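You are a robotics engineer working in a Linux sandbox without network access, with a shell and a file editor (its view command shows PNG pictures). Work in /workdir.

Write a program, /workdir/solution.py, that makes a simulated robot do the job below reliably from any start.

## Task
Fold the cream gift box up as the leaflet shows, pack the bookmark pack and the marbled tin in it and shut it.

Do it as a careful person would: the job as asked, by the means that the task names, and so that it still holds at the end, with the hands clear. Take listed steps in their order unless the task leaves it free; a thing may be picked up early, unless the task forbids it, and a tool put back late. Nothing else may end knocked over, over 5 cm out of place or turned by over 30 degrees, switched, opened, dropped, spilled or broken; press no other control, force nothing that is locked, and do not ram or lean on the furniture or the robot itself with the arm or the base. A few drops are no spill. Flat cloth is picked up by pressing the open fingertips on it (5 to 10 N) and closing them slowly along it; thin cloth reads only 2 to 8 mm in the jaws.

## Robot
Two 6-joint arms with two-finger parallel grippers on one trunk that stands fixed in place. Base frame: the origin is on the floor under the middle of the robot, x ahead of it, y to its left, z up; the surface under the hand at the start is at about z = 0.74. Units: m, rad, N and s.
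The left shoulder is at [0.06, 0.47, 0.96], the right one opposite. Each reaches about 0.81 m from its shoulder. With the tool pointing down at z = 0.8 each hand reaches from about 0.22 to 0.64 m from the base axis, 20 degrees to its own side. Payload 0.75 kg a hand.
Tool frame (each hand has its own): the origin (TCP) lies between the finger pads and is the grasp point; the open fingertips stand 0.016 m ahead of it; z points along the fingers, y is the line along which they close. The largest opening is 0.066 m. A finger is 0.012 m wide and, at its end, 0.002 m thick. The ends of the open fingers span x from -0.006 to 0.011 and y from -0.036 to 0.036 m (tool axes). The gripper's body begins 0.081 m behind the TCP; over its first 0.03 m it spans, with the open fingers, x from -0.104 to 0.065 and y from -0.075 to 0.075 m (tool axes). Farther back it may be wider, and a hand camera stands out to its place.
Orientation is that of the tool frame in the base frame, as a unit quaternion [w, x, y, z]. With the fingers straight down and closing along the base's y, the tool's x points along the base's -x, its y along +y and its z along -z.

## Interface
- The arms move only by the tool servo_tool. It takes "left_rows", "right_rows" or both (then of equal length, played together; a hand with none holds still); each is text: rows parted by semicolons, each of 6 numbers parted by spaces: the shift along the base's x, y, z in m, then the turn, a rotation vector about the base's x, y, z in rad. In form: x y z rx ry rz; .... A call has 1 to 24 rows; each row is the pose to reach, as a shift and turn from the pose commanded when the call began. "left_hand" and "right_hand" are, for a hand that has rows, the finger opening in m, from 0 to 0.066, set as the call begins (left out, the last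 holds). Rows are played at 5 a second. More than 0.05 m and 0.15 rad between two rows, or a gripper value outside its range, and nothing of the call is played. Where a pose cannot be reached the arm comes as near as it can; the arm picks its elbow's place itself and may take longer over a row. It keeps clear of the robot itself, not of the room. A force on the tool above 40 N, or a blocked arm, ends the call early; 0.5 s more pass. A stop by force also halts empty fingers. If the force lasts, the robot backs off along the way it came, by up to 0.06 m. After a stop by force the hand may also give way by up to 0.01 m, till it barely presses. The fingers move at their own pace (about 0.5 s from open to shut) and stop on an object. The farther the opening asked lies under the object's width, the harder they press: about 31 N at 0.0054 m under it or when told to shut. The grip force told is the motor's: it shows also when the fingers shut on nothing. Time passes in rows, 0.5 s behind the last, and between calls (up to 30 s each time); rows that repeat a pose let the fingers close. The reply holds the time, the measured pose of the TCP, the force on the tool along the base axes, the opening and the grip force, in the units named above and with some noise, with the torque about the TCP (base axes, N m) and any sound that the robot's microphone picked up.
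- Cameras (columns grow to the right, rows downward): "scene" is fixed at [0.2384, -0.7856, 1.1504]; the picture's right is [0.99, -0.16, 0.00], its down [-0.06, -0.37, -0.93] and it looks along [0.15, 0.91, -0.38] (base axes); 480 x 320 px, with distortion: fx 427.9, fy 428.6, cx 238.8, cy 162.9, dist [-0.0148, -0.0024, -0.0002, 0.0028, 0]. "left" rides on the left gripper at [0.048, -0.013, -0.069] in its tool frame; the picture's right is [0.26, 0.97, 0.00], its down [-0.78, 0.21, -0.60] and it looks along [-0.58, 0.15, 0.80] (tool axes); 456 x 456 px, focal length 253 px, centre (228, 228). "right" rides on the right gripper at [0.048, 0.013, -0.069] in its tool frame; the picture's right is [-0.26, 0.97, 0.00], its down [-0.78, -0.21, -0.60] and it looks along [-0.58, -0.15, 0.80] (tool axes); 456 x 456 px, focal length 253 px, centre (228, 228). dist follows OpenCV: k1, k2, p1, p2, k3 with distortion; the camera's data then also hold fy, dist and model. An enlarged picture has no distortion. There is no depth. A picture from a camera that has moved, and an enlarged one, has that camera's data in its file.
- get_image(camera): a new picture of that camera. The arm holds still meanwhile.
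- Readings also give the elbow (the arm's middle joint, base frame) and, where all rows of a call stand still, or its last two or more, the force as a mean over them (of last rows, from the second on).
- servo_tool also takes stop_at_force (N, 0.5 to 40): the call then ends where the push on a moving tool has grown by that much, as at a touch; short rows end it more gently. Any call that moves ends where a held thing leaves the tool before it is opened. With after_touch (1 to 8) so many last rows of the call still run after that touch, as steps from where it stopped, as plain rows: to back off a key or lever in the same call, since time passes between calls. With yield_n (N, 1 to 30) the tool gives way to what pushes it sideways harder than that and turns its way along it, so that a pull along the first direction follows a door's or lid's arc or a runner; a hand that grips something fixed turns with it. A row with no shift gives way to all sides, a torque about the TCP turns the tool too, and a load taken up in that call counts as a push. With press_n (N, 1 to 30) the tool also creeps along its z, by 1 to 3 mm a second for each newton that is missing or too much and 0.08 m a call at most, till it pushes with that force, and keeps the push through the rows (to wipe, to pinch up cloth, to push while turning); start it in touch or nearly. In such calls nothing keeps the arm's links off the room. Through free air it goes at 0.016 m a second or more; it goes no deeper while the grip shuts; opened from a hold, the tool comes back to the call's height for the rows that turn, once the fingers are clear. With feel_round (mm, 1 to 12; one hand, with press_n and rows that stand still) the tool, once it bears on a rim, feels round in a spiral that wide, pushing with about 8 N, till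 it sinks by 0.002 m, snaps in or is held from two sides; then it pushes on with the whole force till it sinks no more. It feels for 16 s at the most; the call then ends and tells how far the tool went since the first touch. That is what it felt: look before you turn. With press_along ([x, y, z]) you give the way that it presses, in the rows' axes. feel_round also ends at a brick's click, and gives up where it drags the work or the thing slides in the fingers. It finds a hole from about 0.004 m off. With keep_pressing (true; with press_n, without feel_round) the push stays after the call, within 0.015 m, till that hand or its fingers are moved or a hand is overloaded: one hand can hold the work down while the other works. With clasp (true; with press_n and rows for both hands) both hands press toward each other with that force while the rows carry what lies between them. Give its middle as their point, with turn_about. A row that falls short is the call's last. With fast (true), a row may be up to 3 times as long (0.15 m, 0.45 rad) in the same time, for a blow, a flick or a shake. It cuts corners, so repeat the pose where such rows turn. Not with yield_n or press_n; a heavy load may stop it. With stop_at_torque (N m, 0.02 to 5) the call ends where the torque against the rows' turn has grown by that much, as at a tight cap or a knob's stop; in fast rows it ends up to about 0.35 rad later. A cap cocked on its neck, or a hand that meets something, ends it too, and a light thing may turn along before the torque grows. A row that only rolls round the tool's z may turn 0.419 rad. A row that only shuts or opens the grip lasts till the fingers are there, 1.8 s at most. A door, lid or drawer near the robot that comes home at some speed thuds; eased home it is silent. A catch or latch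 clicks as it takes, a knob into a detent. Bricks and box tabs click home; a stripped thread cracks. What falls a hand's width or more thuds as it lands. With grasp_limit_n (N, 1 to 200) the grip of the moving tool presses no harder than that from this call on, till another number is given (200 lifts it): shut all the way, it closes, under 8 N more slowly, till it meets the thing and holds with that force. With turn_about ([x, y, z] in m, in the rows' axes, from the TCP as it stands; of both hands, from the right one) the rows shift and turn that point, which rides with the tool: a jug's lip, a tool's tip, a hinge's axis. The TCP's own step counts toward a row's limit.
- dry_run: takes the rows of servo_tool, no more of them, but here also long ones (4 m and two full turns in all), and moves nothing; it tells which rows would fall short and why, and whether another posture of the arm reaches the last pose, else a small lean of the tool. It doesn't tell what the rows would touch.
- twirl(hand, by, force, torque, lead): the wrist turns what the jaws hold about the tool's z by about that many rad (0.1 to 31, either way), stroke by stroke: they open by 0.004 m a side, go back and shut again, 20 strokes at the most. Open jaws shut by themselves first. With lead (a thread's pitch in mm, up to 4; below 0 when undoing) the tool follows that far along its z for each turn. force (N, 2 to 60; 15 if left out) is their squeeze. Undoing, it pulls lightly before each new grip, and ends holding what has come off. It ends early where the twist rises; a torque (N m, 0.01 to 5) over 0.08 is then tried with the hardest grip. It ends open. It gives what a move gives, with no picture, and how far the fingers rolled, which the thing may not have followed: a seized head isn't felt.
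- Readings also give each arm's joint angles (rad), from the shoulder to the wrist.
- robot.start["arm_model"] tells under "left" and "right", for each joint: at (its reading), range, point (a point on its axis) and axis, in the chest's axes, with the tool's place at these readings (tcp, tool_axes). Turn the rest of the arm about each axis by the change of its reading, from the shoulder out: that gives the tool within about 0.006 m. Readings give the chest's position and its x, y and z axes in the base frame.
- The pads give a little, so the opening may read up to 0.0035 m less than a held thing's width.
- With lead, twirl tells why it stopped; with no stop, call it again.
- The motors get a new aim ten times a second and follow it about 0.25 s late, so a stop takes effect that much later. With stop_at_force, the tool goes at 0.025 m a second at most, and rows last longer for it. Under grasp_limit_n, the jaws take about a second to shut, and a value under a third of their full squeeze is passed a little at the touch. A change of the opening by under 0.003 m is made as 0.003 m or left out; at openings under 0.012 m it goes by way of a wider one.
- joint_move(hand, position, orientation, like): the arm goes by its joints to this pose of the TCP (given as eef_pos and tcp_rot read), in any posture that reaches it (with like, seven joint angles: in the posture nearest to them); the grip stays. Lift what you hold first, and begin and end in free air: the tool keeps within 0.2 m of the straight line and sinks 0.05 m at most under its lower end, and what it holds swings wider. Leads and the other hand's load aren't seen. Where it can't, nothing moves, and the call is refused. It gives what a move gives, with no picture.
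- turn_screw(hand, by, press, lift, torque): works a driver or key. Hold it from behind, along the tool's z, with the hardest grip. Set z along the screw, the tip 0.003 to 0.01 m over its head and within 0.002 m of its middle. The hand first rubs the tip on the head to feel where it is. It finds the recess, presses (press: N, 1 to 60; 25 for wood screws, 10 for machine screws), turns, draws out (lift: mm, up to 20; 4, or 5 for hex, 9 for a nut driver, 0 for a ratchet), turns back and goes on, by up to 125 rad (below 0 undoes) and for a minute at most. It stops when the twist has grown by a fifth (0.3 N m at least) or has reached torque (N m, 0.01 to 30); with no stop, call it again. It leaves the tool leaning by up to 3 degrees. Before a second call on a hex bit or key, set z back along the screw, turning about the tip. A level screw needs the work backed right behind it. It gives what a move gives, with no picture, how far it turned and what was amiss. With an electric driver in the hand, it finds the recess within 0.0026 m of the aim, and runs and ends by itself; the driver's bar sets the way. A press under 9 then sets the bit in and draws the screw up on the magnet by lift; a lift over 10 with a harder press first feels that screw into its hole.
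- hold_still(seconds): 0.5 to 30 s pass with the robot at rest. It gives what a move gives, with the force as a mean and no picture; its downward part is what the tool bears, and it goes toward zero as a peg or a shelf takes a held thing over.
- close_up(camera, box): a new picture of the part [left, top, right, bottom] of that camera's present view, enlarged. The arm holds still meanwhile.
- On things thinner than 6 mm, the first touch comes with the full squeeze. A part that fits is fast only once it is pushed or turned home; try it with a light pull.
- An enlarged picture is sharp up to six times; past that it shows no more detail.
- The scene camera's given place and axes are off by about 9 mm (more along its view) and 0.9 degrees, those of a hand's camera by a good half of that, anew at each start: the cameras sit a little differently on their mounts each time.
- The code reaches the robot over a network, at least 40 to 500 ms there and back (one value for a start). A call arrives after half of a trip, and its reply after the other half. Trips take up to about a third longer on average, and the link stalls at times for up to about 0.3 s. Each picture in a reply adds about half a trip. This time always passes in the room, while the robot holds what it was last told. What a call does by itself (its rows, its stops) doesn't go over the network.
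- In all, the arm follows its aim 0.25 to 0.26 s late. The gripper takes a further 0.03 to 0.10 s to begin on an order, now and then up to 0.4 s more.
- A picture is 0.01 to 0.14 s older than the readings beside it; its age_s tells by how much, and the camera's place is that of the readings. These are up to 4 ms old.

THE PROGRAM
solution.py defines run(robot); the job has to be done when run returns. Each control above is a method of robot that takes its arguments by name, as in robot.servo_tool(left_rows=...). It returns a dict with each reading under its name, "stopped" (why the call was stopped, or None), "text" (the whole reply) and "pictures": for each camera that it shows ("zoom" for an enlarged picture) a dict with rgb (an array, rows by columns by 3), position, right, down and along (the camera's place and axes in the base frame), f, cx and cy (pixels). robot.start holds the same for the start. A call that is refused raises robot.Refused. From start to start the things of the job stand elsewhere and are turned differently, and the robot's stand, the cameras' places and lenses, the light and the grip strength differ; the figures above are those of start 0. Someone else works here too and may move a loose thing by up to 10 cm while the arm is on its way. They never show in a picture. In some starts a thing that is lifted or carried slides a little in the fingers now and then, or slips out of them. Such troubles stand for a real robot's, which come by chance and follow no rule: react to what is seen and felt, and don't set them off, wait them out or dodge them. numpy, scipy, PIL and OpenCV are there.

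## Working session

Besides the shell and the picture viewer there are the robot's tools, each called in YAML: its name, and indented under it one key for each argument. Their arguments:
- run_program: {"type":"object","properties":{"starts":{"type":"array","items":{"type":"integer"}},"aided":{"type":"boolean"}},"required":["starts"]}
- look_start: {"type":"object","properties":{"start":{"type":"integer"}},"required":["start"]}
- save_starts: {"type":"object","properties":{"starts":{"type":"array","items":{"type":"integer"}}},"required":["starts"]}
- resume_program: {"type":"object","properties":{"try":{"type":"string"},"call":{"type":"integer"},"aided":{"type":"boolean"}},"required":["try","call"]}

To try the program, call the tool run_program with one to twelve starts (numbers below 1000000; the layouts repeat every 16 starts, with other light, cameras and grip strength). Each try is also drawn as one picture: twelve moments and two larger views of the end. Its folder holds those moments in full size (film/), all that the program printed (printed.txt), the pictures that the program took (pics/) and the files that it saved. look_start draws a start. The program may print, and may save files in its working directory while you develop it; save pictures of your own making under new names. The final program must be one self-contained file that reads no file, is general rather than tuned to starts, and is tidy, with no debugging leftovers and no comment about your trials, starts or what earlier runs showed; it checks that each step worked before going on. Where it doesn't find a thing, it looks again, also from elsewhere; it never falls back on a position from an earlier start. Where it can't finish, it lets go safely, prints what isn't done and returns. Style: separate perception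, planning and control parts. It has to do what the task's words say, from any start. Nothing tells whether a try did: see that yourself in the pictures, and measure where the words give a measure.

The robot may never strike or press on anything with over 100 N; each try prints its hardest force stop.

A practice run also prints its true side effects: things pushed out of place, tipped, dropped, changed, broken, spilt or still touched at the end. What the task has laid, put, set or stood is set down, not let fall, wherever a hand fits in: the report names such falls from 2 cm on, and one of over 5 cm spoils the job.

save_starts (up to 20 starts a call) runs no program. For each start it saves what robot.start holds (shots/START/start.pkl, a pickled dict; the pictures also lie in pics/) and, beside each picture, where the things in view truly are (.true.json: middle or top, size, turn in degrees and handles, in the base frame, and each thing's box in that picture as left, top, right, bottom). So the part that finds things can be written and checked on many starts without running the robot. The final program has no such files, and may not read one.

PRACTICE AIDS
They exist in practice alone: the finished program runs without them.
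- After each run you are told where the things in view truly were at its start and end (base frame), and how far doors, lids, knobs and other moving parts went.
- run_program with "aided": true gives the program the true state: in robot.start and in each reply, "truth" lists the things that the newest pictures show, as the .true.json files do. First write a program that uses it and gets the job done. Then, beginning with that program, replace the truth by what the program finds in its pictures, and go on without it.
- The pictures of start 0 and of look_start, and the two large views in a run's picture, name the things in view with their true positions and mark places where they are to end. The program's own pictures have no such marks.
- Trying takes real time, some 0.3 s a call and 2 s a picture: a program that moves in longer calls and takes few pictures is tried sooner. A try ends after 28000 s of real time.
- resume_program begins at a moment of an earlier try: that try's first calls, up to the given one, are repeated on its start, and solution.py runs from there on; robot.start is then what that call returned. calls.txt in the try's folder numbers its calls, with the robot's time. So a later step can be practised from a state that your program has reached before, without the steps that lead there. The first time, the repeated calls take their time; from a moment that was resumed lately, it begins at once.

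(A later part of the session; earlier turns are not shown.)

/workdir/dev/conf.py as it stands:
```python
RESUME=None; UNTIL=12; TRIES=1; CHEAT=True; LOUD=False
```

View /workdir/runs/060_start10/film.png

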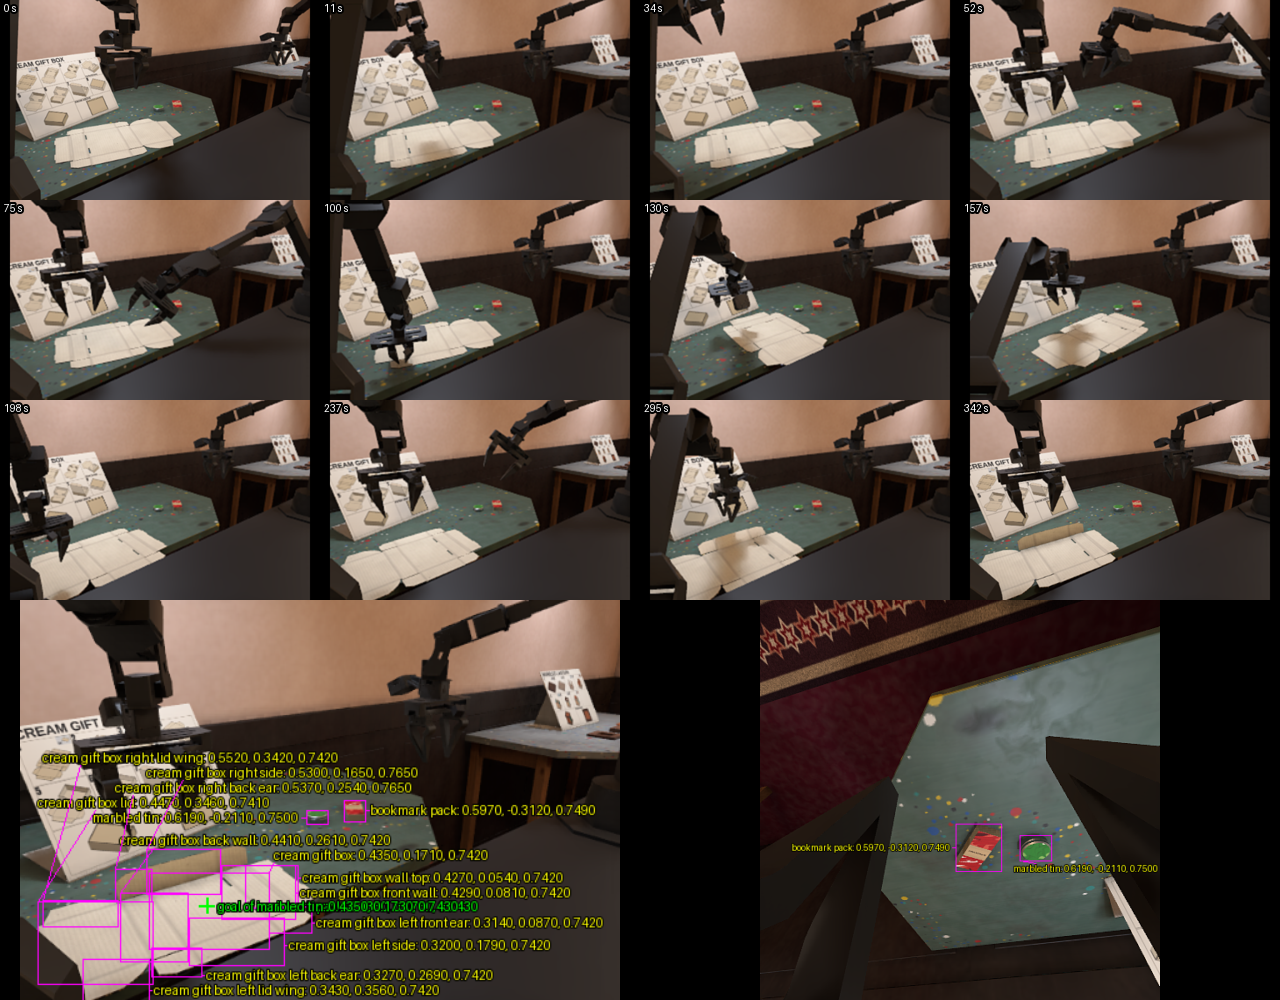

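```bash
cd /workdir; wc -l src/* dev/h1.py dev/conf.py
```

```text
   177 src/a_geometry.py
   186 src/b_shapes.py
   384 src/c_perception.py
   416 src/d_planning.py
   207 src/e_control.py
   106 src/f_watch.py
   122 src/g_skills.py
   217 src/h_folding.py
   133 src/i_job.py
    90 dev/h1.py
     1 dev/conf.py
  2039 total
```

```bash
cd /workdir; cat src/d_planning.py
```

```text
# ======================================================================================
# Planning: the hands' gestures, in the box's frame
# ======================================================================================

# One go at folding up a panel that stands at less than `below`: how far the hand rolls, how far
# from the crease its standing finger may be, how far it closes, and for how many seconds it then
# pinches the panel far over so that the fold sets.
Claw = namedtuple('Claw', 'below roll inset closing pinch')
SIDE_CLAWS = (Claw(8, 32, 24, 0, 0), Claw(25, 42, 24, 0, 0), Claw(80, 46, 24, 0, 4))
WING_CLAWS = (Claw(12, 38, 24, 0, 0), Claw(89, 46, 33, 0, 2))
FLAP_CLAWS = (Claw(12, 38, 24, 0, 0), Claw(42, 46, 24, 35, 0))
STRIP_CLAWS = (Claw(4, 32, 24, 0, 0), Claw(7, 42, 24, 0, 0))

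Site = namedtuple('Site', 'creases point outward length claws')
CLAW_SITES = {'far side': Site(('far side',), (HALF_WIDTH, 15), (1, 0), 47.2, SIDE_CLAWS),
              'near side': Site(('near side',), (-HALF_WIDTH, 0), (-1, 0), 47.2, SIDE_CLAWS),
              'strip': Site(('rim', 'inner'), (0, -117), (0, -1), 47.3, STRIP_CLAWS),
              'near wing': Site(('near wing',), (-WING_CREASE, 185), (-1, 0), 39, WING_CLAWS),
              'far wing': Site(('far wing',), (WING_CREASE, 185), (1, 0), 39, WING_CLAWS),
              'flap': Site(('flap',), (0, 236.5), (0, 1), FLAP, FLAP_CLAWS)}

Ear = namedtuple('Ear', 'hand x y closing lean')
EARS = {'near back ear': Ear('left', -1, 1, -1, (0, 0)), 'far back ear': Ear('left', 1, 1, -1, (0, 15)),
        'near front ear': Ear('right', -1, -1, 1, (0, 0)), 'far front ear': Ear('right', 1, -1, 1, (-8, -20))}

# Where and how one hand holds the box down while the other works.
Hold = namedtuple('Hold', 'hand point turn opening')
HOLD_FRONT_WALL = Hold('right', (0, -90, 5), hand_turn((-1, 0), (0, -35)), 60)
HOLD_BACK_WALL = Hold('left', (0, 100, 5), hand_turn((1, 0), (0, 35)), 60)
HOLD_BASE_FROM_BEHIND = Hold('left', (0, 5, 5), hand_turn((1, 0), (0, 38)), 60)
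HOLD_BASE_FROM_FRONT = Hold('right', (0, 4, 5), hand_turn((1, 0), (0, -30)), 60)
HOLD_RIM = Hold('right', (0, -58, 52), hand_turn((-1, 0), (0, -35)), 60)
HOLD_RIM_LOW = Hold('right', (0, -56, 49), hand_turn((0, 1), (0, -50)), 0)
PRESS_RIM = Hold('right', (0, -62, 51), hand_turn((-1, 0), (0, -10)), 60)
PRESS_LID = Hold('left', (0, -25, 51), hand_turn((1, 0), (0, 20)), 60)


def pressing(hold, force=0.):
    return aim(hold.point, hold.turn, push=-force * UP)


def springback(peak):
    """The angle at which a crease comes to rest after it was folded to `peak`."""
    return max(0., .56 * (peak - 12))


def claw_aim(site, inset, roll, opening, height=0., press=0.):
    """One finger stands on the card, `inset` from the crease. The other lies beyond the free
    edge, and lifts it as the hand rolls."""
    outward = np.array(site.outward)
    point = [*(site.point - inset * outward), height + 2.5 + 2 * sind(max(roll, 0))]
    return aim(point, hand_turn(abs(outward), -roll * outward), -outward.sum() * opening / 2, -press * UP)


def claw_opening(length, height, standing, roll):
    """The opening at which a rolled claw holds a panel whose edge began at `height`."""
    return standing * cosd(roll) + np.sqrt(max(length ** 2 - (height + standing * sind(roll)) ** 2, 0))


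def ear_aim(ear, angle, height=30., outward=0., force=0.):
    """The fingers stand astride an ear that is turned in by `angle`."""
    along = np.array([-ear.x * sind(angle), ear.y * cosd(angle)])
    ahead = np.array([-ear.x * cosd(angle), -ear.y * sind(angle)])
    point = np.array([ear.x * (HALF_WIDTH + outward), ear.y * EAR_CREASE]) + 42 * along
    return aim([*point, height], hand_turn(ear.closing * ahead, along * (along @ ear.lean)),
               push=[*(force * ahead), 0])


def strip_point(front, rim, inner, along, off=CARD / 2):
    """(y, z) of a point of the inner wall, `along` from its crease and `off` toward its outside."""
    total = front + rim + inner
    return np.array([-HALF_DEPTH, CARD / 2]) + (WALL * heading(180 - front) + RIM * heading(180 - front - rim)
                                                + along * heading(180 - total) + off * heading(270 - total))


def strip_contact(front, rim, inner):
    """(y, z) of the fingertip that pushes the front wall up: at first with its flank under the
    inner wall's edge, later with its tip on that wall."""
    if front + rim + inner < 70:
        return strip_point(front, rim, inner, INNER) - 12 * heading(110) - 3 * heading(20)
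    return strip_point(front, rim, inner, 32, 3.4)


# The way of the leading finger as it folds the inner wall over the rim and down inside.
Fold = namedtuple('Fold', 'front rim inner along off lean opening push')
FRONT_CREASES = ('front', 'rim', 'inner')
FOLD_OVER = ([Fold(78, 19, 10, 32, 3.4, 40, 44, (1.5, 0)), Fold(88, 20, 10, 32, 3.4, 40, 44, (1.5, 0))],
             [Fold(88, 30, 14, 32, 3.4, 34, 44, (1.5, -1)), Fold(88, 42, 14, 32, 3.4, 31.6, 44, (1.5, -1))],
             [Fold(86, 56, 17, 32, 3, 27, 44, (1, -3)), Fold(84, 70, 20, 33, 2.5, 22, 44, (0, -4))])
FOLD_DOWN = (Fold(85, 82, 22, 33, 2, 12, 44, (0, -4)), Fold(86, 90, 30, 33, 1.4, 0, 39, (0, -4)),
             Fold(89, 92, 58, 33, 1.4, -3, 27, (0, -3)))


def fold_over_aim(front, rim, inner, along, off, lean, opening, push):
    return midline_aim(strip_point(front, rim, inner, along, off), -lean, opening / 2, push)


def lid_point(back, lid, along, off=0.):
    """(y, z) of a point of the lid, `along` from its crease and `off` toward its inside."""
    return (np.array([HALF_DEPTH, CARD / 2]) + WALL * heading(back) + along * heading(back + lid)
            + off * heading(back + lid + 90))


def midline_aim(point, lean, finger=0., push=(0, 0)):
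    """An aim on the box's midline, given as (y, z), with the fingers closing along y."""
    return aim([0, *point], hand_turn((0, 1), (0, lean)), finger, [0, *push])


def wing_aim(back, lid, force=0.):
    """The fingers pinch the near wing, to lift the lid and the back wall by it."""
    turn = hand_turn((1, 0), (0, .6 * min(0, 62 - back - lid)))
    return aim([-WING_CREASE, *lid_point(back, lid, 92, 22)], turn, push=[0, *(force * heading(back + lid + 100))])


def lid_aim(back, lid, along, lean, force=0., gap=0.):
    """The leading finger pushes the lid from behind: at first with its flank on the lid's far
    edge, later with its tip. The other finger trails, to back up the back wall."""
    slope = max(back + lid, 110 - lean)
    point = (lid_point(back, lid, LID + CARD / 2, -CARD / 2) - (LID + CARD / 2 - along) * heading(slope)
             + 2 * heading(slope - 90) + [gap, 0])
    return midline_aim(point, lean, -32, force * heading(back + lid + 90))


# The angles of the lid and of its flap while the flap is tucked in behind the front wall.
TUCK_IN = ([(62, 87), (64, 97), (66, 102)], [(68, 103), (70, 104), (72, 104)], [(74, 102), (76, 100)])


def flap_aim(back, lid, flap, off=3.4, force=0.):
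    """The shut fingertips push the flap toward the box."""
    slope = back + lid + flap
    point = lid_point(back, lid, LID) + 27 * heading(slope) + off * heading(slope - 90)
    return midline_aim(point, -40, push=force * heading(slope + 90))


# ======================================================================================
# Planning: where the box has to lie, and how things get there
# ======================================================================================

LOWEST_JOINTS = np.array([-2.5, -.3, .35, -2.85, .2, -2.9])
HIGHEST_JOINTS = np.array([2.5, 1.15, 2.9, 2.85, 2.1, 2.9])
BODY_FRONT, BODY_TOP = 168., 875.
REACH_OF_STANDING = TABLE + 300
SLIGHT_TURN = 4.


def excess(amount):
    return np.maximum(amount, 0)


def strain(hand, aims, spots, ground=None, margin=0.):
    """By about how many mm the aims, given in the frame of each spot, are out of reach or
    too near the robot's body or anything that stands."""
    axes, origin = frame_of(np.atleast_2d(spots))
    total = np.zeros(len(origin))
    for goal in aims:
        tcp, turn = axes @ goal.tcp + origin, axes @ goal.turn
        joints = joints_for(hand, tcp, turn)
        beyond = np.maximum(joints - HIGHEST_JOINTS, LOWEST_JOINTS - joints)
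        balls, radii = tcp[:, None] + HAND_BALLS[:, :3] @ np.swapaxes(turn, 1, 2), HAND_BALLS[:, 3]
        inside = np.minimum(BODY_FRONT - balls[..., 0], BODY_TOP - balls[..., 2]) + radii
        if ground:
            low = balls[..., 2] < REACH_OF_STANDING
            inside = np.maximum(inside, np.where(low, radii - ground.clearance(balls), -99))
        total += excess(200 * beyond.max(1) + margin) + excess(inside.max(1) + margin)
    return total


class Station:
    """What a piece of work asks of the box's spot: reach for the hands, and table under them."""

    SPOTS = grid(range(340, 521, 10), range(-80, 241, 10), range(-20, 21, 5))

    def __init__(self, usual, aims, presses):
        self.usual, self.aims, self.presses = np.array(usual), aims, np.array(presses, float)

    def strain(self, spots, box, ground, margin=0.):
        spots = np.atleast_2d(spots)
        total = sum(strain(hand, [goal for name, goal in self.aims if name == hand], spots, ground, margin)
                    for hand in HANDS)
        total += excess(margin + 8 - ground.support(to_world(spots, self.presses))).max(1)
        return total + excess(margin + 5 - ground.clearance(to_world(spots, box.corners()))).max(1)

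    def suits(self, box, ground):
        near = abs(wrapped(box.spot[2])) < 25 and np.linalg.norm(box.spot[:2] - self.usual) < 150
        return near and self.strain(box.spot, box, ground)[0] < 1

    def costs(self, box, ground):
        return 5 * self.strain(self.SPOTS, box, ground, 10) + 20 * self.strain(self.SPOTS, box, ground)


def best_spot(stations, box, ground):
    """A spot that suits the first of the stations, and as many of the next ones as can be."""
    spots, first = Station.SPOTS, stations[0]
    costs = first.costs(box, ground) + np.linalg.norm(spots[:, :2] - first.usual, axis=1) + 3 * abs(spots[:, 2])
    costs += 20 * (abs(wrapped(spots[:, 2] - box.spot[2])) > SLIGHT_TURN)
    later = np.zeros(len(spots))
    for station in stations[1:]:
        later = np.maximum(later, np.minimum(station.costs(box, ground), 80))
        costs += later
    return spots[costs.argmin()]


def claw_station(usual, *names):
    sites = [CLAW_SITES[name] for name in names]
    aims = [('left', claw_aim(site, *stance)) for site in sites
            for stance in ((14, -2.5, WIDE), (24, 25, 50), (30, 46, 10))]
    return Station(usual, aims, [claw_aim(site, 14, 0, 0).tip for site in sites])


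def held_station(usual, hold, hand, aims):
    return Station(usual, [(hold.hand, pressing(hold))] + [(hand, goal) for goal in aims],
                   [np.add(hold.point, [side, 0, 0]) for side in (-30, 30)])


def ear_station(hold, names):
    aims = [ear_aim(EARS[name], angle) for name in names for angle in range(0, 161, 40)]
    return held_station((390, 10), hold, EARS[names[0]].hand, aims)


BACK_EARS, FRONT_EARS = ('near back ear', 'far back ear'), ('near front ear', 'far front ear')
STATIONS = {
    'sides': claw_station((390, 120), 'far side', 'near side'),
    'strip': claw_station((390, 120), 'strip'),
    'back ears': ear_station(HOLD_FRONT_WALL, BACK_EARS),
    'front ears': ear_station(HOLD_BACK_WALL, FRONT_EARS),
    'front': held_station((390, 40), HOLD_BASE_FROM_BEHIND, 'right',
                          [midline_aim((-175, 5), -40), midline_aim((-63, 17), 5), pressing(PRESS_RIM)]),
    'wings': claw_station((400, 20), 'near wing', 'far wing', 'flap'),
    'back': held_station((400, 20), HOLD_BASE_FROM_FRONT, 'left', [wing_aim(0, 0), wing_aim(80, 8)]),
    'pack': Station((390, 0), [('right', aim((x, 0, 8), hand_turn((0, 1), (-lean, 0))))
                               for x, lean in ((-28, 0), (54, 20))], [(-50, 0, 0), (50, 0, 0)]),
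    'shut': held_station((400, 20), HOLD_RIM_LOW, 'left', [lid_aim(34, 0, 85, 42, gap=25), lid_aim(90, 90, 55, 35)])}


def route(start, shift, turn, pivot):
    """Spots along which a thing's point `pivot` shifts, and the thing turns about it."""
    parts = np.linspace(0, 1, 2 + int(max(np.linalg.norm(shift) / 15, abs(turn) / 3.5)))
    yaws = start[2] + turn * parts
    path = to_world(start, pivot)[0, :2] + np.outer(parts, shift)
    return np.c_[path - (about(2, yaws * DEG) @ pivot)[:, :2], yaws]


def crowding(box, spots, ground, others):
    """By how much the box lacks room at the spots, all told."""
    points = to_world(spots, box.corners())
    room = np.minimum(ground.clearance(points), points[..., 0] - BODY_FRONT + 30)
    for other in others:
        room = np.minimum(room, np.linalg.norm(points[..., :2] - other.spot[:2], axis=2) - other.radius)
    return excess(15 - np.minimum(room.min(1), ground.support(to_world(spots, BLANK_MIDDLE))[:, 0] - 90)).sum()


def turning_place(box, turn, ground, others):
    """Where the middle of the blank has room to turn between the two hands, and which way round."""
    middle = to_world(box.spot, BLANK_MIDDLE)[0, :2]

    def cost(option):
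        place, way = option
        spots = route(box.spot + np.r_[place - middle, 0], np.zeros(2), way, BLANK_MIDDLE)[::2]
        return crowding(box, spots, ground, others) + .5 * np.linalg.norm(place - [380, 30]) + .3 * abs(way)

    return min(itertools.product(grid(range(340, 481, 20), range(-30, 171, 20)), (turn, turn - 360 * np.sign(turn))), key=cost)


def stroke_worth(hold, spots, ground):
    """How many of the spots a hand can follow as it presses on a thing, and how easily."""
    strains = strain(hold.hand, [pressing(hold)], spots, ground)
    tips = np.add(hold.point, np.outer([-.5, .5], hold.opening * hold.turn[:, 1]))
    strains += excess(10 - ground.support(to_world(spots, tips)).min(1))
    axes, origin = frame_of(spots)
    joints = joints_for(hold.hand, axes @ pressing(hold).tcp + origin, axes @ hold.turn)
    strains[1:] += abs(np.diff(joints, axis=0)).max(1) > 1
    count = np.argmax(np.r_[strains, 1] > 0)
    return count, .5 * hold.turn[2, 2] ** 2 - joints[:max(count, 1), 1].max() - .1 * abs(joints[0, 5])


def one_handed_stroke(holds, spots, ground):
    """The hold that takes a thing farthest along the spots, and how far."""
    best = max(holds, key=lambda hold: stroke_worth(hold, spots, ground))
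    return [best], stroke_worth(best, spots, ground)[0]


def two_handed_stroke(holds, spots, ground):
    """A hold for each hand, well apart so that they can turn the thing, and how far they take it."""
    rated = sorted(((stroke_worth(hold, spots, ground), hold) for hold in holds), key=lambda pair: pair[0])
    best_at = {(hold.hand, *hold.point[:2]): (worth, hold) for worth, hold in rated}
    options = [((0, 0), [])]
    for (left_worth, left), (right_worth, right) in itertools.product(best_at.values(), repeat=2):
        balls = [HAND_BALLS[:, :3] @ hold.turn.T + pressing(hold).tcp for hold in (left, right)]
        gaps = np.linalg.norm(balls[0][:, None] - balls[1], axis=2) - HAND_BALLS[:, 3] - HAND_BALLS[:, 3:]
        if (left.hand, right.hand) == HANDS and gaps.min() > 45:
            apart = (to_world(spots, left.point) - to_world(spots, right.point))[:, 0]
            count = min(left_worth[0], right_worth[0], np.argmax(np.r_[apart[:, 1], 0] < 90))
            options.append(((count, left_worth[1] + right_worth[1] + np.linalg.norm(apart[0]) / 400), [left, right]))
    (count, _), pair = max(options, key=lambda option: option[0])
    return pair, count


def next_stroke(thing, goal, holds, ground, others):
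    """The holds and the spots for sliding a thing toward `goal`. The box turns under two hands only."""
    pivot = BLANK_MIDDLE if thing.creases else np.zeros(3)
    middle, end = (to_world(spot, pivot)[0, :2] for spot in (thing.spot, goal))
    turn = wrapped(goal[2] - thing.spot[2])
    if thing.creases and abs(turn) > SLIGHT_TURN:
        spots = route(thing.spot, end - middle, turn, pivot)
        chosen, count = two_handed_stroke(holds, spots, ground)
        if count == len(spots) and not crowding(thing, spots[1:], ground, others):
            return chosen, spots[1:]
        end, turn = turning_place(thing, turn, ground, others)
        if np.linalg.norm(end - middle) < 30:
            spots = route(thing.spot, end - middle, turn, pivot)
            chosen, count = two_handed_stroke(holds, spots, ground)
            return chosen, spots[1:count]
    spots = route(thing.spot, end - middle, 0 if thing.creases else turn, pivot)
    chosen, count = one_handed_stroke(holds, spots, ground)
    return chosen, spots[1:count]


def drag_holds(hands, points, opening, leans):
    return [Hold(hand, np.add(point, 3 * abs(sind(lean)) * UP), hand_turn(heading(way), lean * heading(way + 90)), opening)
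            for hand, point, way, lean in itertools.product(hands, points, range(0, 360, 45), leans)]


def box_holds(box):
    """The ways to press on the box, as far as it is folded, in order to slide it."""
    if max(box.values[3:]) < 5:
        points = mirrored((60, -140), (115, -90), (115, 90), (60, 210)) + [(0, -30), (0, 140)]
        return drag_holds(HANDS, [(x, y, 3) for x, y in points], 16, (-35, -18, 0, 18))
    holds = [HOLD_FRONT_WALL] if box['front'] < 5 else [HOLD_BASE_FROM_FRONT]
    if box['back'] < 5:
        holds += [Hold('left', (0, y, 3.5), hand_turn((1, 0), (0, lean)), 40) for y in (150, 190) for lean in (0, 15)]
    return holds


def is_in_the_way(item):
    """Whether an item lies where the blank or the hands need the room."""
    x, y, _ = to_world(item.spot, item.corners()).T
    return np.any((y > -188) & (y < 420) & (x < 600))


def is_in_box(item, box):
    return np.all(abs(to_local(box.spot, to_world(item.spot, [0, 0, 0])[0])[:2]) < [HALF_WIDTH, HALF_DEPTH])


def parking_spot(item, ground, things):
    """A free spot for an item, to the right of the work and within easy reach."""
    spots = grid(range(300, 521, 15), range(-380, -244, 15), [0.])
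    spots[:, 2] = item.spot[2] if item.is_round else min((-90, 90, -270, 270), key=lambda yaw: abs(yaw - item.spot[2]))
    paths = np.linspace(item.spot, spots, 12)
    room = np.minimum(ground.support(spots) - item.length / 2 - 10, ground.clearance(spots) - 100)
    for other in things:
        outline = to_world(other.spot, other.corners())[:, :2]
        gaps = np.linalg.norm(paths[..., None, :2] - outline, axis=3).min(2) - item.length / 2
        room = np.minimum(room, np.minimum(gaps[-1] - 45, gaps[3:].min(0)))
    return spots[np.argmin(10 * excess(-room) + np.linalg.norm(spots[:, :2] - [400, -290], axis=1))]


def packing_moves(item, box, place, ground, things):
    """The aim at which the right hand takes an item, in the item's frame; the one at which it sets
    it down at `place`, in the box's frame; and the item's yaw there. None if it cannot be taken."""
    outlines = np.vstack([thing.edge_points() for thing in things])
    options = []
    for way, closing, lean in itertools.product(range(0, 360, 20 if item.is_round else 180), (90, 270), range(-25, 26, 5)):
        grip = lambda point, angle: aim(point, hand_turn(heading(angle), lean * heading(angle + 90)))
        height = 4 + 5 * abs(sind(lean))
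        take, put = grip((0, 0, height + item.level), way), grip((*place, height + CARD), closing)
        fingers = to_world(item.spot, np.outer([-38, 38], [*heading(way), 0]))
        tightness = excess(12 - np.linalg.norm(outlines[:, None, :2] - fingers[:, :2], axis=2).min())
        cost = tightness + strain('right', [take], item.spot, ground, 4)[0] + strain('right', [put], box.spot, ground, 4)[0]
        rolls = [joints_for('right', goal.tcp, goal.turn)[5] for goal in (take.at(item.spot), put.at(box.spot))]
        options.append((cost + .05 * abs(lean) + .3 * abs(rolls[0] - rolls[1]), cost, take, put, closing - way))
    _, cost, take, put, yaw = min(options, key=lambda option: option[0])
    return (take, put, yaw) if cost < 6 else None


SEARCH_PLACES = ((300, 220), (520, 220), (420, 380), (420, 20))
SLANTS = np.array([row for row in grid(range(0, 61, 12), range(0, 360, 30), range(0, 360, 30)) if row[0] or not row[1]])
SIGHTS = np.array([hand_turn(heading(roll), slant * heading(way)) for slant, way, roll in SLANTS])
CAMERA_PLACE = np.array([48., 0., -69.])  # in the tool frame


def viewpoints(hand, target, distances, count, floor, ground, other_arm, near=None):
    """Aims from which a hand's camera sees `target`, above its fingers in the picture: first a
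    steep one close to the aim `near`, then ones that differ most."""
    sights, slants = np.tile(SIGHTS, (len(distances), 1, 1)), np.tile(SLANTS[:, 0], len(distances))
    ranges = np.repeat(distances, len(SIGHTS))
    eyes, turns = target - ranges[:, None] * sights[..., 2], sights @ about(1, 20 * DEG)
    tcps = eyes - turns @ CAMERA_PLACE
    joints = joints_for(hand, tcps, turns)
    balls, radii = tcps[:, None] + HAND_BALLS[:, :3] @ np.swapaxes(turns, 1, 2), HAND_BALLS[:, 3]
    x, y, z = np.moveaxis(balls, -1, 0)
    side = np.sign(SHOULDER[hand][1])
    aside = ground.clearance(balls) - 15 if ground else np.minimum(600 - x, max(330, side * target[1] + 120) - side * y)
    centres, sizes = other_arm
    apart = np.min(np.linalg.norm(balls[:, :, None] - centres, axis=3) - sizes, 2)
    room = np.min([z - floor, np.maximum(x - BODY_FRONT, z - BODY_TOP) - 20, aside, apart - 45, side * y + 190], 0) - radii
    usable = (room.min(1) > 0) & np.all((joints > LOWEST_JOINTS + [0, 0, 0, .9, .25, .3])
                                        & (joints < HIGHEST_JOINTS - [0, .05, 0, .9, .05, .3]), 1)
    if not usable.any():
        raise Trouble('the %s hand has no view of the work' % hand)
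    along = np.clip(np.einsum('nkd,nd->nk', centres - eyes[:, None], sights[..., 2]), 0, ranges[:, None])
    beside = np.linalg.norm(eyes[:, None] + along[..., None] * sights[:, None, :, 2] - centres, axis=2) - sizes
    costs = slants + .1 * abs(ranges - distances[0]) + excess(50 - beside.min(1)) + 1e6 * ~usable
    weights = [3, 2, 2, 1.2, 1.5, .6]
    usual = joints * [1, 1, 1, 1, 1, 0] if near is None else joints_for(hand, near.tcp, near.turn)
    chosen = [np.argmin(costs + 15 * np.linalg.norm((joints - usual) * weights, axis=1))]
    gaps = np.where(costs < costs.min() + 45, np.inf, -1)
    while len(chosen) < count:
        gaps = np.minimum(gaps, np.linalg.norm((joints - joints[chosen[-1]]) * weights, axis=1))
        chosen.append(gaps.argmax())
    return [aim_of_tool(tcps[k], turns[k]) for k in chosen[:1] + sorted(chosen[1:], key=lambda k: joints[k, 5])]


def parked(hand):
    return aim((330, 270 * np.sign(SHOULDER[hand][1]), TABLE + 200), hand_turn((0, 1)))
```

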